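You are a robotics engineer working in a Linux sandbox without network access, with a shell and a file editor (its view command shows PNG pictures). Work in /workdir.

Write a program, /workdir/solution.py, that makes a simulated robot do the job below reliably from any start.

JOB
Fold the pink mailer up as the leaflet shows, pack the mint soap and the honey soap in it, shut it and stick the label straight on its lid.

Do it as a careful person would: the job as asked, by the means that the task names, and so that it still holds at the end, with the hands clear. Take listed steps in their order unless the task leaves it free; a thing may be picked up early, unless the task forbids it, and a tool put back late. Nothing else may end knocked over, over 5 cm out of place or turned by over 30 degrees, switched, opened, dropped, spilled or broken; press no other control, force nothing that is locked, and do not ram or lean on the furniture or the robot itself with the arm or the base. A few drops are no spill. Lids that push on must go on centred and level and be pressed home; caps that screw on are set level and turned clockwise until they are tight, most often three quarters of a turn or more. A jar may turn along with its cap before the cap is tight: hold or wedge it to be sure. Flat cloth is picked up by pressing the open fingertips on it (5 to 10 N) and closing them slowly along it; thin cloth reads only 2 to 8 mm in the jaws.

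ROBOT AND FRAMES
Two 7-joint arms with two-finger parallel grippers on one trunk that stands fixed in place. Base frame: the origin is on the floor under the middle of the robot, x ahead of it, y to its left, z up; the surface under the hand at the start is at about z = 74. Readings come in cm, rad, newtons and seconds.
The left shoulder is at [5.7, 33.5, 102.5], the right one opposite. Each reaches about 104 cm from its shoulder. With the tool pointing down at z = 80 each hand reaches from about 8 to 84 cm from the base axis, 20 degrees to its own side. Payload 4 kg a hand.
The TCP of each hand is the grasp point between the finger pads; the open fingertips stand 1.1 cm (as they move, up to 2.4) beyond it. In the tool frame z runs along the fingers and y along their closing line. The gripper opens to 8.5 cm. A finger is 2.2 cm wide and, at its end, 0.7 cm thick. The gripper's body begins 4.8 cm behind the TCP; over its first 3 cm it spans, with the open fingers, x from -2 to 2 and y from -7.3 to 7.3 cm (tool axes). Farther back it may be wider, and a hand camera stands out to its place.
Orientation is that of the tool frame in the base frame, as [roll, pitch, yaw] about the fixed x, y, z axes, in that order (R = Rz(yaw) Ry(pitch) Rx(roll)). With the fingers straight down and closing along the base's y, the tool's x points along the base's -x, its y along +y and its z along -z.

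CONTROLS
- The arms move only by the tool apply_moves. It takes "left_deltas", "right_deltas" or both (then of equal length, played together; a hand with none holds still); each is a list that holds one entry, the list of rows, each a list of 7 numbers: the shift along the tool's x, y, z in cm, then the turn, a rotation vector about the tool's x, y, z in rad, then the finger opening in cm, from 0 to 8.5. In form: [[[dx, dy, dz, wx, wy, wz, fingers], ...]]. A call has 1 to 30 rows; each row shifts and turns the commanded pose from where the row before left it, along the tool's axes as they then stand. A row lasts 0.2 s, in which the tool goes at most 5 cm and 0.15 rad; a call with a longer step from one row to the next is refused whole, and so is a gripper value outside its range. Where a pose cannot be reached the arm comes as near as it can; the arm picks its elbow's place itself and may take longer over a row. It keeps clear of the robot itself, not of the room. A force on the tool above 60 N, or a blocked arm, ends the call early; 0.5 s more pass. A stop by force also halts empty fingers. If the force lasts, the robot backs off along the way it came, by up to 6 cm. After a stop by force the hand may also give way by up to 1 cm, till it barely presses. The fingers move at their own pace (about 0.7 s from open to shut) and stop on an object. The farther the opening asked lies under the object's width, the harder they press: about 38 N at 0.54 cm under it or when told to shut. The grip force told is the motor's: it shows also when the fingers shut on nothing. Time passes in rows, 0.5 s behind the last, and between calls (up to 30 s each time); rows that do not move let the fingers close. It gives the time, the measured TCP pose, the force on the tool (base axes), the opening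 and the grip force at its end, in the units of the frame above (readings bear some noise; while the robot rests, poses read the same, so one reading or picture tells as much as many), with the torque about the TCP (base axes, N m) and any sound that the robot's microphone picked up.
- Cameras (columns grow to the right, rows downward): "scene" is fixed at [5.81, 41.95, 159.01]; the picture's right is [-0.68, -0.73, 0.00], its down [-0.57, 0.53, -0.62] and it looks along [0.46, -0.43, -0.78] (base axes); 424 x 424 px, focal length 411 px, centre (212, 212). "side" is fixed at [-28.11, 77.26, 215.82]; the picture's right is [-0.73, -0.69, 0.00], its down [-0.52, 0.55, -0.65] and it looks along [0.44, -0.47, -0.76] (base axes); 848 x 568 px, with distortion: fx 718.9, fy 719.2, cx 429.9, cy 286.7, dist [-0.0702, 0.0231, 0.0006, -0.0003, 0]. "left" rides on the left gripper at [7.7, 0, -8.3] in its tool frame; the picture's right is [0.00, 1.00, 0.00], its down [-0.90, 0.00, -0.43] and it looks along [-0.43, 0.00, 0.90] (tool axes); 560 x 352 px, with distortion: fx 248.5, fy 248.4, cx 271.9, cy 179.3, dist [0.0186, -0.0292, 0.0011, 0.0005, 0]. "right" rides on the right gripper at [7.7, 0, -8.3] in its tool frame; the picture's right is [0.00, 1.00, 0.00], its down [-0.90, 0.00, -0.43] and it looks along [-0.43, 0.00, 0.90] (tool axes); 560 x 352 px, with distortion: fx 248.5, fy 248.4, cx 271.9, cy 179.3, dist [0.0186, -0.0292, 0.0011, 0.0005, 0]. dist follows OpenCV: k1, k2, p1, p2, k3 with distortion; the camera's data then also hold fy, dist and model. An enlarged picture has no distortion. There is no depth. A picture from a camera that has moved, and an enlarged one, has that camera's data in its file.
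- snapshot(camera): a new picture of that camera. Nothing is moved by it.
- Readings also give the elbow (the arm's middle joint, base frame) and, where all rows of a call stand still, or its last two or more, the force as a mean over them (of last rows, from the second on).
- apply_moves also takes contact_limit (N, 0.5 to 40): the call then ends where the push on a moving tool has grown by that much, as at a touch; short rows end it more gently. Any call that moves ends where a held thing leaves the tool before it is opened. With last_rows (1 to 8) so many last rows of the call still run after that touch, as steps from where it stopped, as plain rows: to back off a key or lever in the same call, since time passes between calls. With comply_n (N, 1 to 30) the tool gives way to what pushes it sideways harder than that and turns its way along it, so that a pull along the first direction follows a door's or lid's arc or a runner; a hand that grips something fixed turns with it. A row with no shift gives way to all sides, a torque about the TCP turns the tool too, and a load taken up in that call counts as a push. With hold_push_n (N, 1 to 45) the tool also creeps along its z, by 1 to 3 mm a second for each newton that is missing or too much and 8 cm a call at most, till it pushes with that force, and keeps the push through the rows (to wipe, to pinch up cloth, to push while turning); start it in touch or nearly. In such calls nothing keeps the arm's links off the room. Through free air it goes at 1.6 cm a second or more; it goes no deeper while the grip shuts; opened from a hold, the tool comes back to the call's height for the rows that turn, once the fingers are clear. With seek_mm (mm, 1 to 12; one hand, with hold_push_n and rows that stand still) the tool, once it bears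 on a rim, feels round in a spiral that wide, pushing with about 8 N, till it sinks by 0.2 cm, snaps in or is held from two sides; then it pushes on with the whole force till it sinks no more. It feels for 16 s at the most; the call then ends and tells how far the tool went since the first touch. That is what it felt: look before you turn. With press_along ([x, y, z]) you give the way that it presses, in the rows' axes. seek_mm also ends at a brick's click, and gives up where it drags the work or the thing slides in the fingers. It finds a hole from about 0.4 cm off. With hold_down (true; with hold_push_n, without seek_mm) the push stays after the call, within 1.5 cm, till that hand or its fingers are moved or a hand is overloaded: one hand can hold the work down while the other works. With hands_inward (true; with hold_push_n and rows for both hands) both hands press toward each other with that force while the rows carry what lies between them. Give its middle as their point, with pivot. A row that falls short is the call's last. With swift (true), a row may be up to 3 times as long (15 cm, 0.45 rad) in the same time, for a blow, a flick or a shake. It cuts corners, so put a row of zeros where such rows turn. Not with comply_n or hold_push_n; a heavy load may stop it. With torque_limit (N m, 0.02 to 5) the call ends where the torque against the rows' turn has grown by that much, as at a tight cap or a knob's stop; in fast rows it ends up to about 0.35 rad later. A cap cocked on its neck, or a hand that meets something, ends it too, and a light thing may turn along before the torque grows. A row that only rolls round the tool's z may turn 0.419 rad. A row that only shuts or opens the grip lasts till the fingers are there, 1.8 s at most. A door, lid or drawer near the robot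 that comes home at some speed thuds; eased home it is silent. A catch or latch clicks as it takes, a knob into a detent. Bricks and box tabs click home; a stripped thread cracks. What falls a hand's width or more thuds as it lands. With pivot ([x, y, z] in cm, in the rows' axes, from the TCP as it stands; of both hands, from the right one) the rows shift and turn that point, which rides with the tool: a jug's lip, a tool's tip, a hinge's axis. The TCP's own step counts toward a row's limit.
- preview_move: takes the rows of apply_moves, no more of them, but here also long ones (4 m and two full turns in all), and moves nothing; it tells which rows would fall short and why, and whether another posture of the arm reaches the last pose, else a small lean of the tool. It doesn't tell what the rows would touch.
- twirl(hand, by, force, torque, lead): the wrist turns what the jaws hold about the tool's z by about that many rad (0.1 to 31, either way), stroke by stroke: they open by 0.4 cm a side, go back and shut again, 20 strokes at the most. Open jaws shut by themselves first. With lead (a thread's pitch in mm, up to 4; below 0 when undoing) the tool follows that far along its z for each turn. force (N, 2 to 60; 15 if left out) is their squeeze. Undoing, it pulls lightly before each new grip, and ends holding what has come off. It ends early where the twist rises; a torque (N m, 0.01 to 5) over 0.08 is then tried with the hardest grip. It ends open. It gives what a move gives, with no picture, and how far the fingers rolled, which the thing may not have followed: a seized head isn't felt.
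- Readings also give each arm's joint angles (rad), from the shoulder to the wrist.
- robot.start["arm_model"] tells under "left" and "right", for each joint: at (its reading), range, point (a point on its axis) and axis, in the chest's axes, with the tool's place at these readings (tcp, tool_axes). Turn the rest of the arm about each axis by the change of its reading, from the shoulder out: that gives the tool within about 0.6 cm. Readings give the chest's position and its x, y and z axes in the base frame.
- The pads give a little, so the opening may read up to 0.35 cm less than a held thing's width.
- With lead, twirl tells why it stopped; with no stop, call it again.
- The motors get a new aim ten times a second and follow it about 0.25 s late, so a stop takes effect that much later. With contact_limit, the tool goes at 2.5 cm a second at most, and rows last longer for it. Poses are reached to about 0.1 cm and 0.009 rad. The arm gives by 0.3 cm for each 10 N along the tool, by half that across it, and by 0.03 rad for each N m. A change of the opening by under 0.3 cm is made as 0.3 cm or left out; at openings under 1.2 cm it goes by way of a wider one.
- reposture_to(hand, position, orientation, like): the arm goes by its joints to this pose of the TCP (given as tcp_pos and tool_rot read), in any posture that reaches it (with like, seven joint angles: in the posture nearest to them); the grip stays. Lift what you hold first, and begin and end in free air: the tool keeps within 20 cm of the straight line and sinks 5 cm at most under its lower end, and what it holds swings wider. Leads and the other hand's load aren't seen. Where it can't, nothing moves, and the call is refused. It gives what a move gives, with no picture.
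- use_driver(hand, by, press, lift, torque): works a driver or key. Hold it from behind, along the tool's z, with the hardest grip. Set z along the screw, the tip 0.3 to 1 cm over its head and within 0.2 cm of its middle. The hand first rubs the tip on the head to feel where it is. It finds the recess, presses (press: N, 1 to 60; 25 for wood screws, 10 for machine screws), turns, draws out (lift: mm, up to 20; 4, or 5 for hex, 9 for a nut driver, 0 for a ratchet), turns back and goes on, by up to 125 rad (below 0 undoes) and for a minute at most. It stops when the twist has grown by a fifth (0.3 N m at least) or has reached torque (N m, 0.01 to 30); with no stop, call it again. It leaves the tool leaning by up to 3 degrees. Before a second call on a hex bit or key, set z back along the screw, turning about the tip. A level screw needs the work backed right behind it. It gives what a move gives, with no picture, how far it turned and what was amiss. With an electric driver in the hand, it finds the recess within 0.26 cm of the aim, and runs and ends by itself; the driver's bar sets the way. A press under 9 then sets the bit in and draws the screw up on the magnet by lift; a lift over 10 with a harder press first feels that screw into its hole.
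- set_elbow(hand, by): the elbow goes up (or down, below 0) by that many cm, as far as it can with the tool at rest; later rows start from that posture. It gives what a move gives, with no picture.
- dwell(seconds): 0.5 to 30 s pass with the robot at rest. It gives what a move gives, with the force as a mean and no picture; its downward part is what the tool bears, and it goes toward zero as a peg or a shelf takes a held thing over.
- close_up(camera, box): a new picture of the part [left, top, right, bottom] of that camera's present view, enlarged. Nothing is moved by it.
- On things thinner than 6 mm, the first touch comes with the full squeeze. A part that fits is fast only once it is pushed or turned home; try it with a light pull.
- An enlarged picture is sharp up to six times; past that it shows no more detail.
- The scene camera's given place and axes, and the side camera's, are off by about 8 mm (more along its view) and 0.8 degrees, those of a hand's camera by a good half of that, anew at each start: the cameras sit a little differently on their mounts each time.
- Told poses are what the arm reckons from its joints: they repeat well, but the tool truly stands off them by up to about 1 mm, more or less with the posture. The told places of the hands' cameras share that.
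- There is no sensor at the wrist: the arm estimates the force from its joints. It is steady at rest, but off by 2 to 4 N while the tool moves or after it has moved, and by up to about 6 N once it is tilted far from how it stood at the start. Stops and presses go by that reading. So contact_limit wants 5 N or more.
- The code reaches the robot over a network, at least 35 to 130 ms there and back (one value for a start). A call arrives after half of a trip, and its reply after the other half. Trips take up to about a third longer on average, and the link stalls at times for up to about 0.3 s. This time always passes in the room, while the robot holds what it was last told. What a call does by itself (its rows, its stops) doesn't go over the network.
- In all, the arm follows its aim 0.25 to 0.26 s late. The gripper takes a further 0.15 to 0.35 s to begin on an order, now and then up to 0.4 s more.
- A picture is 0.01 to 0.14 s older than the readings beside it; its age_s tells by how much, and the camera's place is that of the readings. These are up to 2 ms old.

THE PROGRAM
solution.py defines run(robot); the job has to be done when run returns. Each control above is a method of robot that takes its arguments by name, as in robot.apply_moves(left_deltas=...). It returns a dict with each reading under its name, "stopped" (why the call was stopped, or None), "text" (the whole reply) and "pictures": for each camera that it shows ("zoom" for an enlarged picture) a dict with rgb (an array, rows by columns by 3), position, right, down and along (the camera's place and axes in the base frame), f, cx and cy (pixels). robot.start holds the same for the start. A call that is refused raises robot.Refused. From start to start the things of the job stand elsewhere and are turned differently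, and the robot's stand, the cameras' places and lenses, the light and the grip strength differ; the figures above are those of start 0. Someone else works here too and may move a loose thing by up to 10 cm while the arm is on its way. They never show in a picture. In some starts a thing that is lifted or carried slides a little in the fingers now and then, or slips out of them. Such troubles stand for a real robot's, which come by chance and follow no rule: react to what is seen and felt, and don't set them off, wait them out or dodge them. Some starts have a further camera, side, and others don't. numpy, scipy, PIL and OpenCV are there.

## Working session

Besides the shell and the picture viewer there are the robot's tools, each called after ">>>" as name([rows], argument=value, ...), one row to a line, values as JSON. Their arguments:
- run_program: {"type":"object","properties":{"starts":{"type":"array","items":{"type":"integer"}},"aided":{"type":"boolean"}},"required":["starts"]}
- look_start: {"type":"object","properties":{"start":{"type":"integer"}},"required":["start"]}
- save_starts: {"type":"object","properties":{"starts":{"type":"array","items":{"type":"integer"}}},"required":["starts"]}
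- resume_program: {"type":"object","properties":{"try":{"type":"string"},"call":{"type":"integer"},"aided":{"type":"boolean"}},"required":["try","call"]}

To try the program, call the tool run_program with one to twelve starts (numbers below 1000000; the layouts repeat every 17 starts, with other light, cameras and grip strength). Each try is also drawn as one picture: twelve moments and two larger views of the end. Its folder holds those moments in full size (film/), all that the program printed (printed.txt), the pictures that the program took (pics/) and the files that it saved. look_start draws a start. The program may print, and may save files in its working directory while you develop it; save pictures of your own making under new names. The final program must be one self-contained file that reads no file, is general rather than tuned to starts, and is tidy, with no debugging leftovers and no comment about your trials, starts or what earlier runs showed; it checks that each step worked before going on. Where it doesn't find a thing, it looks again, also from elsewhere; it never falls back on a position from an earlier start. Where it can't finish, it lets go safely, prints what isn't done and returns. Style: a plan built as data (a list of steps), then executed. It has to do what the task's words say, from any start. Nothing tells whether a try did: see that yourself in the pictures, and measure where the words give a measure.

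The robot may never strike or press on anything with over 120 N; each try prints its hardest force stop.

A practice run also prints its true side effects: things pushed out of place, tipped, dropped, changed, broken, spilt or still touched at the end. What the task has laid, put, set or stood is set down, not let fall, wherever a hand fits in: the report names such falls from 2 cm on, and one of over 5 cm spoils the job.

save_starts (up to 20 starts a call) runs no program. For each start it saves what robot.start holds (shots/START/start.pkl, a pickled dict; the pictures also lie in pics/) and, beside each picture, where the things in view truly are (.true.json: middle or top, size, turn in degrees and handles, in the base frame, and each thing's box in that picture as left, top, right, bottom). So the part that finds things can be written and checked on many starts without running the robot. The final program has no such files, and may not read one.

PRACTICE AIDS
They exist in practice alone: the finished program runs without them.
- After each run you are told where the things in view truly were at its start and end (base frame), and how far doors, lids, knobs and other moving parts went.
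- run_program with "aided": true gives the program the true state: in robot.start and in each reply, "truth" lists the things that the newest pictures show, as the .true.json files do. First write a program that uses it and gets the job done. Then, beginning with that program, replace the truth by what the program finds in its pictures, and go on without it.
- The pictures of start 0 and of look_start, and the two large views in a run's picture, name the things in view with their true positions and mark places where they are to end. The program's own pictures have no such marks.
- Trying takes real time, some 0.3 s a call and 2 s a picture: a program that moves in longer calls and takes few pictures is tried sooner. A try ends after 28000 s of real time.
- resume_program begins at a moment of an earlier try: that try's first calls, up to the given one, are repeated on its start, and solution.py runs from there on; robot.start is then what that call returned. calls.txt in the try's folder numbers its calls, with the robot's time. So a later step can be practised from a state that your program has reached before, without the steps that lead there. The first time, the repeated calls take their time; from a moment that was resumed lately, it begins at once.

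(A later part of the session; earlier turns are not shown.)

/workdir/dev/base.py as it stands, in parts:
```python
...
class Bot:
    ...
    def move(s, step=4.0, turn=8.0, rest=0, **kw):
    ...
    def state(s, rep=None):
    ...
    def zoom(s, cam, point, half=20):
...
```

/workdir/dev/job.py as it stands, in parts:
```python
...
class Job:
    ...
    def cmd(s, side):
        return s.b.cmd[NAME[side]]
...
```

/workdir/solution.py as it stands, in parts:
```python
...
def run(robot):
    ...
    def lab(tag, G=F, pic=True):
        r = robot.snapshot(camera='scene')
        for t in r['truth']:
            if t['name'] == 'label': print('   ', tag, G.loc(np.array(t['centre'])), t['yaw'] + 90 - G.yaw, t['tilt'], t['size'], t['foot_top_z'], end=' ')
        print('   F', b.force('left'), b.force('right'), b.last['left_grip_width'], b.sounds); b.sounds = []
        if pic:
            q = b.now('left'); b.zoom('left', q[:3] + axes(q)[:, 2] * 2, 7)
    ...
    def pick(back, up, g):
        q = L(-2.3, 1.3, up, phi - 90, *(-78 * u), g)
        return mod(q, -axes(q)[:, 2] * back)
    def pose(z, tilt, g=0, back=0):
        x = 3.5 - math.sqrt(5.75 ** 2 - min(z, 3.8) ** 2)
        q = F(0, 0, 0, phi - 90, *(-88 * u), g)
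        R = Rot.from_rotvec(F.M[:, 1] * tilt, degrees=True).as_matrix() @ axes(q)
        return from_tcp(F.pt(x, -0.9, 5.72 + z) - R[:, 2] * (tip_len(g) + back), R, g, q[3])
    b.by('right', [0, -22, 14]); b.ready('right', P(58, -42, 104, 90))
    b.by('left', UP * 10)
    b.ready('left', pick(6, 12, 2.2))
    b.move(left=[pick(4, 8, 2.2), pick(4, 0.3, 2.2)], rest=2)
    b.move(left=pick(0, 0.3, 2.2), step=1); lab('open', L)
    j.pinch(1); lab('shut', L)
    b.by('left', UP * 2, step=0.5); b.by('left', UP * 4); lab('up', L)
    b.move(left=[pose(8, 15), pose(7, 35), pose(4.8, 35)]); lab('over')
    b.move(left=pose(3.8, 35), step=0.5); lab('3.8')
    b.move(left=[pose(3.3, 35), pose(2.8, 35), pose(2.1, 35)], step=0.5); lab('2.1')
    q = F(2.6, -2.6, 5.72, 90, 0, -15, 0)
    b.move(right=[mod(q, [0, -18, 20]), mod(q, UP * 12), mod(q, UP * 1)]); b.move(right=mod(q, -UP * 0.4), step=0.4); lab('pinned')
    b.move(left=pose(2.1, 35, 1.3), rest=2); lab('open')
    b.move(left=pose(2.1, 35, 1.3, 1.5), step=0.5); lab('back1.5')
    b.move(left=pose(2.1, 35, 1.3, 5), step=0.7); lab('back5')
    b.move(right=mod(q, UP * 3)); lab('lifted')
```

View /workdir/pics/m.png

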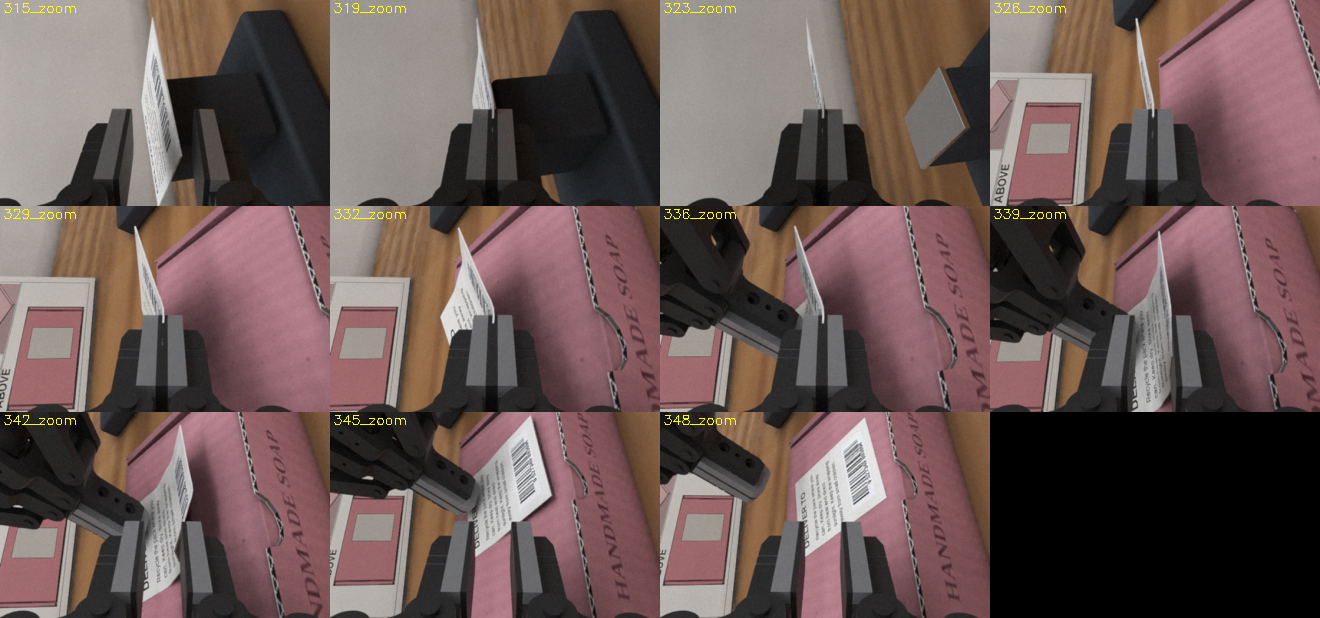

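```bash
cd /workdir && python - <<'E'
s=open('solution.py').read()
a=s.index("    b.by('right', [0, -22"); b=s.index("    b.move(left=[pose(8, 15)")
s=s[:a]+"    b.cmd['left'][6] = 0\n"+s[b:]
s=s.replace('-88 * u','-78 * u').replace(', 35',', 28')
s=s.replace("    b.move(right=mod(q, UP * 3)); lab('lifted')\n","""    b.move(right=mod(q, UP * 3)); lab('lifted')
    b.by('left', [0, 10, 10])
    b.move(right=F(-6, -2.2, 14, 0, 0, 0, 8.5), rest=2); b.zoom('right', F.pt(0, -2, 5.7), 9)
""")
open('solution.py','w').write(s)
E
```

```text
(no output)
```

>>> resume_program(try="042_start1", call=276, aided=true)

```text
start 1: the program ran to its end; ended at 610 s after 29 calls; force stops 0; side effects: none; picture: runs/043_start1/film.png
truly, at the start (base frame, cm): pink mailer middle [44.2, 3.5, 74.1], turned -73.0 degrees; mint soap middle [58.9, 30.0, 75.0], turned 132.0 degrees; pink mailer inside top [44.6, 3.6, 74.2], turned -73.0 degrees; honey soap middle [47.2, 33.5, 75.0], turned 43.0 degrees; label middle [59.0, -26.0, 81.5], turned -76.0 degrees; pink mailer right wall top middle [48.6, -10.8, 74.1], turned to -0.0 degrees (shut 90.0, open 0.0); pink mailer right inner wall middle [49.5, -13.6, 74.1], turned to -0.0 degrees (shut 90.0, open 0.0); pink mailer right back ear middle [54.6, -4.7, 74.1], turned to 0.0 degrees (shut 90.0, open 0.0); pink mailer right outer wall middle [47.7, -7.9, 74.1], turned to -0.0 degrees (shut 90.0, open 0.0); pink mailer right lid wing middle [62.0, -1.8, 74.1], turned to 0.0 degrees (shut 90.0, open 0.0); pink mailer right front ear middle [40.3, -9.2, 74.1], turned to -0.0 degrees (shut 90.0, open 0.0); label stand middle [62.3, -25.1, 77.7], turned -76.0 degrees; pink mailer left lid wing middle [55.8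, 17.9, 74.1], turned to 0.0 degrees (shut 90.0, open 0.0); pink mailer left back ear middle [48.1, 16.2, 74.1], turned to 0.0 degrees (shut 90.0, open 0.0); pink mailer left inner wall middle [38.9, 20.6, 74.1], turned to -0.0 degrees (shut 90.0, open 0.0); pink mailer back wall middle [51.6, 5.8, 74.1], turned to -0.0 degrees (shut 90.0, open 0.0)
truly, at the end (base frame, cm): label middle [47.0, 0.5, 79.6], turned -83.0 degrees; pink mailer lid middle [46.8, 2.6, 79.5], turned to 91.5 degrees (shut 90.0, open 0.0); pink mailer front wall middle [41.9, 2.2, 76.9], turned to 89.4 degrees (shut 90.0, open 0.0); pink mailer tuck flap middle [42.1, 2.2, 76.8], turned to 88.0 degrees (shut 90.0, open 0.0); pink mailer right wall top middle [47.5, -6.3, 79.7], turned to 88.1 degrees (shut 90.0, open 0.0); pink mailer right front ear middle [44.6, -6.5, 76.7], turned to 89.4 degrees (shut 90.0, open 0.0); pink mailer right lid wing middle [47.4, -5.7, 77.4], turned to 89.0 degrees (shut 90.0, open 0.0); pink mailer right inner wall middle [47.4, -6.0, 77.0], turned to 91.2 degrees (shut 90.0, open 0.0); pink mailer right outer wall middle [47.5, -6.5, 76.9], turned to 89.5 degrees (shut 90.0, open 0.0); pink mailer left wall top middle [46.2, 11.4, 79.7], turned to 88.7 degrees (shut 90.0, open 0.0); pink mailer back wall middle [51.6, 2.9, 76.9], turned to 91.0 degrees (shut 90.0, open 0.0); pink mailer left lid wing middle [46.2, 10.9, 77.4], turned to 88.9 degrees (shut 90.0, open 0.0); pink mailer left front ear middle [43.4, 11.2, 76.7], turned to 89.4 degrees (shut 90.0, open 0.0); pink mailer left inner wall middle [46.2, 11.2, 77.0], turned to 90.5 degrees (shut 90.0, open 0.0); pink mailer left outer wall middle [46.2, 11.7, 76.9], turned to 89.5 degrees (shut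 90.0, open 0.0); label stand middle [62.4, -25.1, 77.7], turned -76.0 degrees
truly, parts that move: pink mailer right wall top turns from 90 (shut) to 0 (open) degrees: -0 at the start, -0 to 88.1 on the way, 88.1 at the end; pink mailer right inner wall turns from 90 (shut) to 0 (open) degrees: -0 at the start, -0 to 91.2 on the way, 91.2 at the end; pink mailer right back ear turns from 90 (shut) to 0 (open) degrees: 0 at the start, 0 to 0 on the way, 0 at the end; pink mailer right outer wall turns from 90 (shut) to 0 (open) degrees: -0 at the start, -0 to 89.5 on the way, 89.5 at the end; pink mailer right lid wing turns from 90 (shut) to 0 (open) degrees: 0 at the start, 0 to 89 on the way, 89 at the end; pink mailer right front ear turns from 90 (shut) to 0 (open) degrees: -0 at the start, -0 to 89.4 on the way, 89.4 at the end; pink mailer left lid wing turns from 90 (shut) to 0 (open) degrees: 0 at the start, 0 to 88.9 on the way, 88.9 at the end; pink mailer left back ear turns from 90 (shut) to 0 (open) degrees: 0 at the start, 0 to 0 on the way, 0 at the end
    over [ 1.14 -2.29  9.1 ] 2.0 38 [5.8, 7.0, 0.0] [80.8, 85.4]    F [ 0.1 -2.5  0.6] [ 1.1 -1.2  2.5] 0.03 []
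   pic | bw 91 fw 89 liw 90 llwg 89 low 90 lwt 89 l 91 riw 91 rlwg 89 row 90 rwt 88 tf 88
    3.8 [ 1.24 -2.29  8.2 ] 4.0 38 [5.8, 7.0, 0.0] [79.8, 84.6]    F [ 2.  -1.2  0.3] [ 1.2 -1.2  2.5] 0.03 []
   pic | bw 91 fw 89 liw 90 llwg 89 low 90 lwt 89 l 91 riw 91 rlwg 89 row 90 rwt 88 tf 88
    2.1 [ 0.66 -2.05  7.4 ] 6.0 23 [5.8, 7.0, 0.0] [79.7, 83.0]    F [ 3.7 -2.4  0.8] [ 1.  -1.1  2.5] 0.03 []
   pic | bw 91 fw 89 llwg 89 low 90 lwt 89 l 91 riw 91 rlwg 89 row 90 rwt 88 tf 88
    pinned [ 0.56 -2.04  7.2 ] 4.0 37 [5.8, 7.0, 0.0] [79.6, 82.7]    F [ 4.7 -1.4 -1.4] [-1.3 -3.5 11.2] 0.03 []
   pic | bw 91 fw 89 llwg 89 low 90 lwt 89 l 91 riw 91 rlwg 89 row 90 rwt 88 tf 88
    open [ 0.35 -2.13  6.9 ] 3.0 20 [5.8, 7.0, 0.0] [79.6, 82.1]    F [ 1.9 -2.1 -0.4] [-0.2 -2.1  8.9] 1.29 []
   pic | bw 91 fw 89 llwg 89 low 90 lwt 89 l 92 riw 91 rlwg 89 row 90 rwt 88 tf 88
    back1.5 [ 0.25 -2.12  6.9 ] 3.0 16 [5.8, 7.0, 0.0] [79.6, 82.2]    F [ 2.6 -2.9 -0.4] [-0.1 -2.2  9.1] 1.29 []
   pic | bw 91 fw 89 llwg 89 low 90 lwt 89 l 92 riw 91 rlwg 89 row 90 rwt 88 tf 88
    back5 [ 0.05 -2.11  5.8 ] 3.0 2 [5.8, 7.0, 0.0] [79.6, 79.9]    F [ 1.5 -4.8 -0.6] [-0.2 -2.2  9.2] 1.29 []
   pic | bw 91 fw 89 llwg 89 low 90 lwt 89 l 92 riw 91 row 90 rwt 88 tf 88
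    lifted [ 0.05 -2.11  5.6 ] 3.0 2 [5.8, 7.0, 0.0] [79.4, 79.8]    F [ 1.4 -3.8 -0.2] [0.9 0.6 1.3] 1.29 []
   pic | bw 91 fw 89 liw 90 llwg 89 low 90 lwt 89 l 92 riw 91 row 90 rwt 88 tf 88
   pic | bw 91 fw 89 lfe 89 liw 90 llwg 89 low 90 lwt 89 l 92 rfe 89 riw 91 rlwg 89 row 90 rwt 88 tf 88
```

```bash
cd /workdir
python - <<'E'
s=open('solution.py').read()
b=s.index("    b.move(left=[pose(8, 15)")
s=s[:b]+'''    q = F(2.6, -2.6, 5.72, 180, 0, -10, 0)
    def look(tag):
        lab(tag, pic=False); b.zoom('right', F.pt(0, -1, 5.7), 11)
    b.move(left=[pose(8, 15), pose(7, 28), pose(4.8, 28)])
    b.move(right=[mod(q, [0, -18, 20]), mod(q, [2, 0, 11])], rest=2); look('over')
    b.move(left=[pose(z, 28) for z in (3.8, 3.3, 2.8)], step=0.5); look('2.8')
    b.move(left=[pose(z, 28) for z in (2.1,)], step=0.5); look('2.1')
    b.move(left=[pose(z, 28) for z in (2.8, 3.3, 3.8, 4.8)], step=0.5); look('4.8')
    b.move(left=[pose(z, 28) for z in (6.5,)], step=0.5); look('6.5')
    print(b.state())
'''
s=s.replace("phi - 90, *(-78 * u), g)\n        R","phi - 90, *(-75 * u), g)\n        R")
open('solution.py','w').write(s)
E
```

```text
(no output)
```

>>> resume_program(try="042_start1", call=276, aided=true)

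```text
start 1: the program ran to its end; ended at 604 s after 17 calls; force stops 0; side effects: so label is still touched; picture: runs/044_start1/film.png
truly, at the start (base frame, cm): pink mailer middle [44.2, 3.5, 74.1], turned -73.0 degrees; mint soap middle [58.9, 30.0, 75.0], turned 132.0 degrees; pink mailer inside top [44.6, 3.6, 74.2], turned -73.0 degrees; honey soap middle [47.2, 33.5, 75.0], turned 43.0 degrees; label middle [59.0, -26.0, 81.5], turned -76.0 degrees; pink mailer right wall top middle [48.6, -10.8, 74.1], turned to -0.0 degrees (shut 90.0, open 0.0); pink mailer right inner wall middle [49.5, -13.6, 74.1], turned to -0.0 degrees (shut 90.0, open 0.0); pink mailer right back ear middle [54.6, -4.7, 74.1], turned to 0.0 degrees (shut 90.0, open 0.0); pink mailer right outer wall middle [47.7, -7.9, 74.1], turned to -0.0 degrees (shut 90.0, open 0.0); pink mailer right lid wing middle [62.0, -1.8, 74.1], turned to 0.0 degrees (shut 90.0, open 0.0); pink mailer right front ear middle [40.3, -9.2, 74.1], turned to -0.0 degrees (shut 90.0, open 0.0); label stand middle [62.3, -25.1, 77.7], turned -76.0 degrees; pink mailer left lid wing middle [55.8, 17.9, 74.1], turned to 0.0 degrees (shut 90.0, open 0.0); pink mailer left back ear middle [48.1, 16.2, 74.1], turned to 0.0 degrees (shut 90.0, open 0.0); pink mailer left inner wall middle [38.9, 20.6, 74.1], turned to -0.0 degrees (shut 90.0, open 0.0); pink mailer back wall middle [51.6, 5.8, 74.1], turned to -0.0 degrees (shut 90.0, open 0.0)
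truly, at the end (base frame, cm): label middle [48.2, 0.4, 84.9], turned -81.0 degrees; pink mailer lid middle [46.8, 2.6, 79.5], turned to 91.1 degrees (shut 90.0, open 0.0); pink mailer left wall top middle [46.2, 11.4, 79.7], turned to 88.7 degrees (shut 90.0, open 0.0); pink mailer front wall middle [41.9, 2.2, 76.9], turned to 89.1 degrees (shut 90.0, open 0.0); pink mailer tuck flap middle [42.1, 2.2, 76.8], turned to 88.4 degrees (shut 90.0, open 0.0); pink mailer back wall middle [51.6, 2.9, 76.9], turned to 91.3 degrees (shut 90.0, open 0.0); pink mailer left lid wing middle [46.2, 10.9, 77.4], turned to 88.9 degrees (shut 90.0, open 0.0); pink mailer right wall top middle [47.5, -6.3, 79.7], turned to 88.1 degrees (shut 90.0, open 0.0); pink mailer left inner wall middle [46.2, 11.2, 77.0], turned to 90.5 degrees (shut 90.0, open 0.0); pink mailer left outer wall middle [46.2, 11.7, 76.9], turned to 89.5 degrees (shut 90.0, open 0.0); pink mailer right lid wing middle [47.4, -5.7, 77.4], turned to 88.9 degrees (shut 90.0, open 0.0); pink mailer right inner wall middle [47.4, -6.0, 77.0], turned to 91.2 degrees (shut 90.0, open 0.0); pink mailer right front ear middle [44.6, -6.5, 76.8], turned to 89.4 degrees (shut 90.0, open 0.0); pink mailer right outer wall middle [47.5, -6.5, 76.9], turned to 89.5 degrees (shut 90.0, open 0.0); mailer leaflet middle [81.8, 4.9, 87.3], turned -83.0 degrees; label stand middle [62.4, -25.1, 77.7], turned -76.0 degrees
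truly, parts that move: pink mailer right wall top turns from 90 (shut) to 0 (open) degrees: -0 at the start, -0 to 88.1 on the way, 88.1 at the end; pink mailer right inner wall turns from 90 (shut) to 0 (open) degrees: -0 at the start, -0 to 91.2 on the way, 91.2 at the end; pink mailer right back ear turns from 90 (shut) to 0 (open) degrees: 0 at the start, 0 to 0 on the way, 0 at the end; pink mailer right outer wall turns from 90 (shut) to 0 (open) degrees: -0 at the start, -0 to 89.5 on the way, 89.5 at the end; pink mailer right lid wing turns from 90 (shut) to 0 (open) degrees: 0 at the start, 0 to 89 on the way, 88.9 at the end; pink mailer right front ear turns from 90 (shut) to 0 (open) degrees: -0 at the start, -0 to 89.4 on the way, 89.4 at the end; pink mailer left lid wing turns from 90 (shut) to 0 (open) degrees: 0 at the start, 0 to 88.9 on the way, 88.9 at the end; pink mailer left back ear turns from 90 (shut) to 0 (open) degrees: 0 at the start, 0 to 0 on the way, 0 at the end
    over [ 1.24 -2.29  9.2 ] 5.0 39 [5.8, 7.0, 0.0] [80.6, 85.7]    F [ 1.7 -2.3  0.3] [ 2.6  0.8 -0.2] 0.03 []
   pic | bw 91 fw 89 liw 90 llwg 89 low 90 lwt 89 l 91 rfe 89 riw 91 rlwg 89 row 90 rwt 88 tf 88
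    2.8 [ 0.75 -2.16  7.7 ] 5.0 30 [5.8, 7.0, 0.0] [79.7, 83.7]    F [ 2.2 -2.1  1.6] [ 2.6  0.7 -0.2] 0.03 []
   pic | bw 91 fw 89 liw 90 llwg 89 low 90 lwt 89 l 91 rfe 89 riw 91 rlwg 89 row 90 rwt 88 tf 88
    2.1 [ 0.56 -2.04  7.3 ] 5.0 22 [5.8, 7.0, 0.0] [79.7, 83.0]    F [ 2.4 -1.7  1.3] [ 2.5  0.6 -0.2] 0.03 []
   pic | bw 91 fw 89 liw 90 llwg 89 low 90 lwt 89 l 91 rfe 89 riw 91 rlwg 89 row 90 rwt 88 tf 88
    4.8 [ 1.24 -2.29  9.3 ] 6.0 39 [5.8, 7.0, 0.0] [80.7, 85.8]    F [ 2.  -2.1 -1.6] [ 2.5  0.6 -0.3] 0.03 []
   pic | bw 91 fw 89 liw 90 llwg 89 low 90 lwt 89 l 91 rfe 89 riw 91 rlwg 89 row 90 rwt 88 tf 88
    6.5 [ 1.24 -2.29 10.9 ] 5.0 39 [5.8, 7.0, 0.0] [82.4, 87.4]    F [ 2.1 -1.6 -1.1] [ 2.5  0.7 -0.1] 0.03 []
   pic | bw 91 fw 89 liw 90 llwg 89 low 90 lwt 89 l 91 rfe 89 riw 91 rlwg 89 row 90 rwt 88 tf 88
| bw 91 fw 89 liw 90 llwg 89 low 90 lwt 89 l 91 rfe 89 riw 91 rlwg 89 row 90 rwt 88 tf 88
```

```bash
cd /workdir && ls && cat dev/base.py
```

```text
dev
pics
runs
shots
solution.py
start0
import math, time
from collections import namedtuple
import numpy as np
import cv2
from scipy.spatial.transform import Rotation as Rot
np.set_printoptions(precision=2, suppress=True, linewidth=200)
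HANDS = ('left', 'right')
SIDE = {'left': 1, 'right': -1}
UP = np.array([0, 0, 1.0])
sin = lambda d: math.sin(math.radians(d))
cos = lambda d: math.cos(math.radians(d))

def unit(v):
    v = np.asarray(v, float)
    return v / np.linalg.norm(v)

def rz(deg):
    return Rot.from_euler('z', deg, degrees=True).as_matrix()

def tip_len(g):
    return 1.08 + math.sqrt(5.75 ** 2 - (g / 2 - 0.55) ** 2) - 4.4

# a pose is [x, y, z of the fingertips, heading, lean x, lean y, opening]; the wrist leans toward (lean x, lean y) by its length in degrees
def P(x, y, z, head, lx=0, ly=0, g=0):
    return np.array([x, y, z, head, lx, ly, g], float)

def axes(q):
    return Rot.from_rotvec([-q[5], q[4], 0], degrees=True).as_matrix() @ rz(q[3]) @ np.diag([1.0, -1, -1])

def tcp(q):
    R = axes(q)
    return q[:3] - R[:, 2] * tip_len(q[6]), R

def from_tcp(p, R, g, near):
    up = -R[:, 2]
    a = math.degrees(math.atan2(np.hypot(up[0], up[1]), up[2]))
    l = a * up[:2] / max(np.hypot(up[0], up[1]), 1e-9)
    X = Rot.from_rotvec([-l[1], l[0], 0], degrees=True).as_matrix().T @ R
    hd = math.degrees(math.atan2(X[1, 0], X[0, 0]))
    hd = near + (hd - near + 180) % 360 - 180
    return np.r_[p + R[:, 2] * tip_len(g), hd, l, g]

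def mod(q, d=None, **kw):
    q = np.array(q, float)
    if d is not None: q[:3] += d
    for k, v in kw.items(): q[['x', 'y', 'z', 'head', 'lx', 'ly', 'g'].index(k)] = v
    return q

class Frame:
    def __init__(s, x, y, z, yaw):
        s.c = np.array([x, y, z], float); s.yaw = yaw; s.M = rz(yaw)
    def pt(s, x, y, z):
        return s.c + s.M @ [x, y, z]
    def __call__(s, x, y, z, head, lx=0, ly=0, g=0):
        return np.r_[s.pt(x, y, z), head + s.yaw, s.M[:2, :2] @ [lx, ly], g]
    def loc(s, p):
        return s.M.T @ (p - s.c)

class Arm:
    def __init__(s, start, h):
        m = start['arm_model'][h]
        s.at = np.array(m['at']); s.rng = np.array(m['range'])
        s.pt = np.array(m['point']) + start['chest position']; s.ax = np.array([unit(a) for a in m['axis']])
        s.tcp = np.array(m['tcp']) + start['chest position']; s.R = np.array(m['tool_axes']).T
    def fk(s, q):
        R, t = np.eye(3), np.zeros(3)
        P, A = [], []
        turns = Rot.from_rotvec(s.ax * (np.asarray(q) - s.at)[:, None]).as_matrix()
        for p, a, Q in zip(s.pt, s.ax, turns):
            P.append(R @ p + t); A.append(R @ a)
            t = t + R @ (p - Q @ p); R = R @ Q
        return R @ s.tcp + t, R @ s.R, np.array(P), np.array(A)
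    def ik(s, p, R, q, rest=None, iters=60):
        q = np.array(q, float)
        for i in range(iters):
            x, X, P, A = s.fk(q)
            e = np.r_[(p - x) / 30, Rot.from_matrix(R @ X.T).as_rotvec()]
            J = np.vstack([np.cross(A, x - P).T / 30, A.T])
            Ji = J.T @ np.linalg.inv(J @ J.T + 1e-3 * np.eye(6))
            d = Ji @ e
            if rest is not None and i < iters - 8:
                d += (np.eye(7) - Ji @ J) @ (0.2 * (rest - q) * np.array([1, 1, 1, 0, .3, .3, 0]))
            q = np.clip(q + d * min(1, 0.4 / (np.abs(d).max() + 1e-9)), s.rng[:, 0] + 0.03, s.rng[:, 1] - 0.03)
            if np.abs(d).max() < 1e-4: break
        x, X, P, A = s.fk(q)
        return q, np.linalg.norm(p - x) + 30 * np.linalg.norm(Rot.from_matrix(R @ X.T).as_rotvec())

REST = np.array([-0.2, 0.55, -0.8, 1.45, 0.4, 1.3, 2.45])

class Bot:
    def __init__(s, robot):
        s.r = robot
        s.last = robot.start
        s.t0 = time.time()
        s.cmd = {}
        s.quiet = True; s.sounds = []; s.log = []
        s.F = Frame(0, 0, 0, 0)
        s.first = robot.start
        if 'time' not in s.last: s.last = robot.dwell(seconds=0.5)
        if 'arm_model' not in robot.start or 'side' not in robot.start.get('pictures', {}):
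            import pickle; s.first = pickle.load(open('/workdir/shots/8/start.pkl', 'rb'))
        for h in HANDS:
            s.sync(h)
    def now(s, h):
        """heading is kept within the wrist's range: about -45 +- 180 (left), 45 +- 180 (right)"""
        g = s.last[h + '_grip_width']
        return from_tcp(np.array(s.last[h + '_tcp_pos'], float), Rot.from_euler('xyz', s.last[h + '_tool_rot']).as_matrix(), 0.0 if g < 0.2 else min(8.5, g), s.cmd[h][3] if h in s.cmd else -45 * SIDE[h])
    def sync(s, h):
        s.cmd[h] = s.now(h)
    def force(s, h):
        return np.array(s.last[h + '_wrist_force'])
    def home(s):
        for h in HANDS:
            a = P(45, SIDE[h] * 28, 102, -180 * SIDE[h], g=8.5)
            p, R = tcp(a)
            q, e = Arm(s.first, h).ik(p, R, REST, REST)
            s.last = s.r.reposture_to(hand=h, position=p.tolist(), orientation=Rot.from_matrix(R).as_euler('xyz').tolist(), like=q.tolist())
            s.cmd[h] = a
    def ready(s, h, a):
        arm = Arm(s.first, h); q = REST; b = P(45, SIDE[h] * 28, 102, -90 * SIDE[h], g=a[6])
        for t in np.linspace(0, 1, 5):
            q, e = arm.ik(*tcp(b + (a - b) * t), q, REST, 20)
        p, R = tcp(mod(a, g=s.cmd[h][6]))
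        s.last = s.r.reposture_to(hand=h, position=p.tolist(), orientation=Rot.from_matrix(R).as_euler('xyz').tolist(), like=q.tolist())
        s.cmd[h] = mod(a, g=s.cmd[h][6])
        if e > 0.1: print('   ready', h, q, e)
    def move(s, step=4.0, turn=8.0, rest=0, **kw):
        ways = {h: np.atleast_2d(kw.pop(h)) for h in HANDS if h in kw}
        m = max(len(w) for w in ways.values())
        seq = {h: [s.cmd[h]] for h in ways}
        for k in range(m):
            leg = {h: (seq[h][-1], way[min(k, len(way) - 1)]) for h, way in ways.items()}
            n = 1
            for a, c in leg.values():
                ang = abs(c[3] - a[3]) + np.linalg.norm(c[4:6] - a[4:6])
                if np.linalg.norm(c[4:6] - a[4:6]) > 1: ang = max(ang * 0.75, math.degrees(Rot.from_matrix(axes(a).T @ axes(c)).magnitude()))
                n = max(n, math.ceil(max(np.linalg.norm(c[:3] - a[:3]) / step, ang / turn) - 1e-6))
            while True:
                new = {h: [a + (c - a) * i / n for i in range(n + 1)] for h, (a, c) in leg.items()}
                if all(Rot.from_matrix(axes(u).T @ axes(v)).magnitude() < 0.148 for w in new.values() for u, v in zip(w, w[1:])): break
                n += 1
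            for h in new: seq[h] += new[h][1:]
        seq = {h: v + [v[-1]] * rest for h, v in seq.items()}
        total = len(next(iter(seq.values()))) - 1
        for i in range(0, total, 30):
            args = {}
            for h, v in seq.items():
                part = [tcp(q) + (q[6],) for q in v[i:i + 31]]
                args[h + '_deltas'] = [[[float(x) for x in np.r_[a[1].T @ (c[0] - a[0]), Rot.from_matrix(a[1].T @ c[1]).as_rotvec(), c[2]]] for a, c in zip(part, part[1:])]]
            s.last = s.r.apply_moves(**args, **kw)
            for h, v in seq.items():
                s.cmd[h] = v[min(i + 30, total)]
            short = 'out of reach' in s.last['text']
            s.sounds += [l[:200] for l in s.last['text'].split('\n') if l.strip() and not l.startswith(('time', 'left_', 'right_', 'chest', 'left joints', 'right joints'))]
            s.log.append((s.last['time'], {h: (s.cmd[h], s.last[h + '_joint angles']) for h in HANDS}))
            if 'left the tool' in (s.last['stopped'] or ''):
                print('   (left the tool)')
                rest_ = {}
                for h, v in seq.items():
                    s.sync(h); s.cmd[h][6] = v[i][6]
                    k = min(range(i, min(i + 30, total) + 1), key=lambda k: np.linalg.norm(v[k][:3] - s.cmd[h][:3]))
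                    rest_[h] = v[min(k + 1, total):]
                return s.move(step=step, turn=turn, **rest_, **kw)
            if s.last['stopped'] or short:
                for h, v in seq.items():
                    x = np.array(s.last[h + '_tcp_pos'])
                    best = None
                    for a, c in zip(v[i:i + 30], v[i + 1:i + 31]):
                        pa, d = tcp(a)[0], tcp(c)[0] - tcp(a)[0]
                        t = np.clip((x - pa) @ d / max(d @ d, 1e-9), 0, 1)
                        e = np.linalg.norm(pa + t * d - x)
                        if best is None or e < best[0]: best = e, a + t * (c - a)
                    s.cmd[h] = best[1]
                if short or 'as much as was asked' not in s.last['stopped']:
                    for h in ways: s.say(h)
                    raise RuntimeError(s.last['text'][-600:] if short else s.last['stopped'])
                break
        if not s.quiet:
            for h in ways: s.say(h)
        return s.last['stopped']
    def by(s, h, d=None, step=4.0, rest=0, **kw):
        return s.move(**{h: mod(s.cmd[h], d, **kw)}, step=step, rest=rest)
    def touch(s, h, down=2.0, press=0.0, limit=5):
        s.move(**{h: mod(s.cmd[h], -UP * down)}, step=0.3, contact_limit=limit)
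        z = s.now(h)[2]
        if press: s.by(h, -UP * press)
        return z
    def hold(s, h, q, press=0.8):
        s.move(**{h: [mod(q, UP * 6), mod(q, UP * 0.5)]})
        s.move(**{h: mod(q, -UP * press)}, step=0.6)
    def frame(s):
        t = {t['name']: t for t in s.last['truth']}['pink mailer']
        s.F = Frame(t['centre'][0], t['centre'][1], 74.0, (t['yaw'] + 90 + 180) % 360 - 180)
        return s.F
    def say(s, h):
        L = s.last
        extra = [l[:150] for l in L['text'].split('\n') if not l.startswith(('time', 'left_', 'right_', 'chest', 'left joints', 'right joints'))]
        print('t%.1f' % L['time'], h[0], s.F.loc(s.now(h)[:3]), 'e', s.F.M.T @ (np.array(L[h + '_tcp_pos']) - tcp(s.cmd[h])[0]), 'F', (s.F.M.T @ s.force(h)).round(1), 'g', L[h + '_grip_width'], 'oF', (s.F.M.T @ s.force(HANDS[h == 'left'])).round(0), *['touch' if 'as much as was asked' in e else e for e in extra], s.state())
    def state(s, rep=None):
        T = {t['name']: t for t in (rep or s.last).get('truth', [])}
        out = []
        for n, t in sorted(T.items()):
            if 'now' in t and abs(t['now']) > 0.6:
                out.append('%s %.0f' % (''.join(w[0] for w in n.split()[2:]) + ('g' if 'wing' in n else ''), t['now']))
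        if 'pink mailer' in T:
            t = T['pink mailer']
            out.append('box %s %.0f/%s' % (s.F.loc(np.array(t['centre'])).round(1), (t['yaw'] + 90 - s.F.yaw + 180) % 360 - 180, t['tilt']))
        return '| ' + ' '.join(out)
    def zoom(s, cam, point, half=20):
        if cam in HANDS:
            p, R = tcp(s.now(cam)); c = dict(s.first['pictures'][cam])
            c.update(position=p + R @ [7.7, 0, -8.3], right=R[:, 1], down=R @ [-0.903, 0, -0.43], along=R @ [-0.43, 0, 0.903])
        else: c = s.first['pictures'][cam]
        d = np.asarray(point, float) - c['position']
        z = d @ c['along']
        u, v, w = c['cx'] + c['f'] * (d @ c['right']) / z, c['cy'] + c['f'] * (d @ c['down']) / z, c['f'] * half / z
        H, W = c['rgb'].shape[:2]
        hh = w * H / W
        r = s.r.close_up(camera=cam, box=[int(max(0, u - w)), int(max(0, v - hh)), int(min(W, u + w)), int(min(H, v + hh))])
        print('   pic', s.state(r))
        return r
    def ang(s, name):
        for t in s.last.get('truth', []):
            if t['name'] == 'pink mailer ' + name: return t['now']
```

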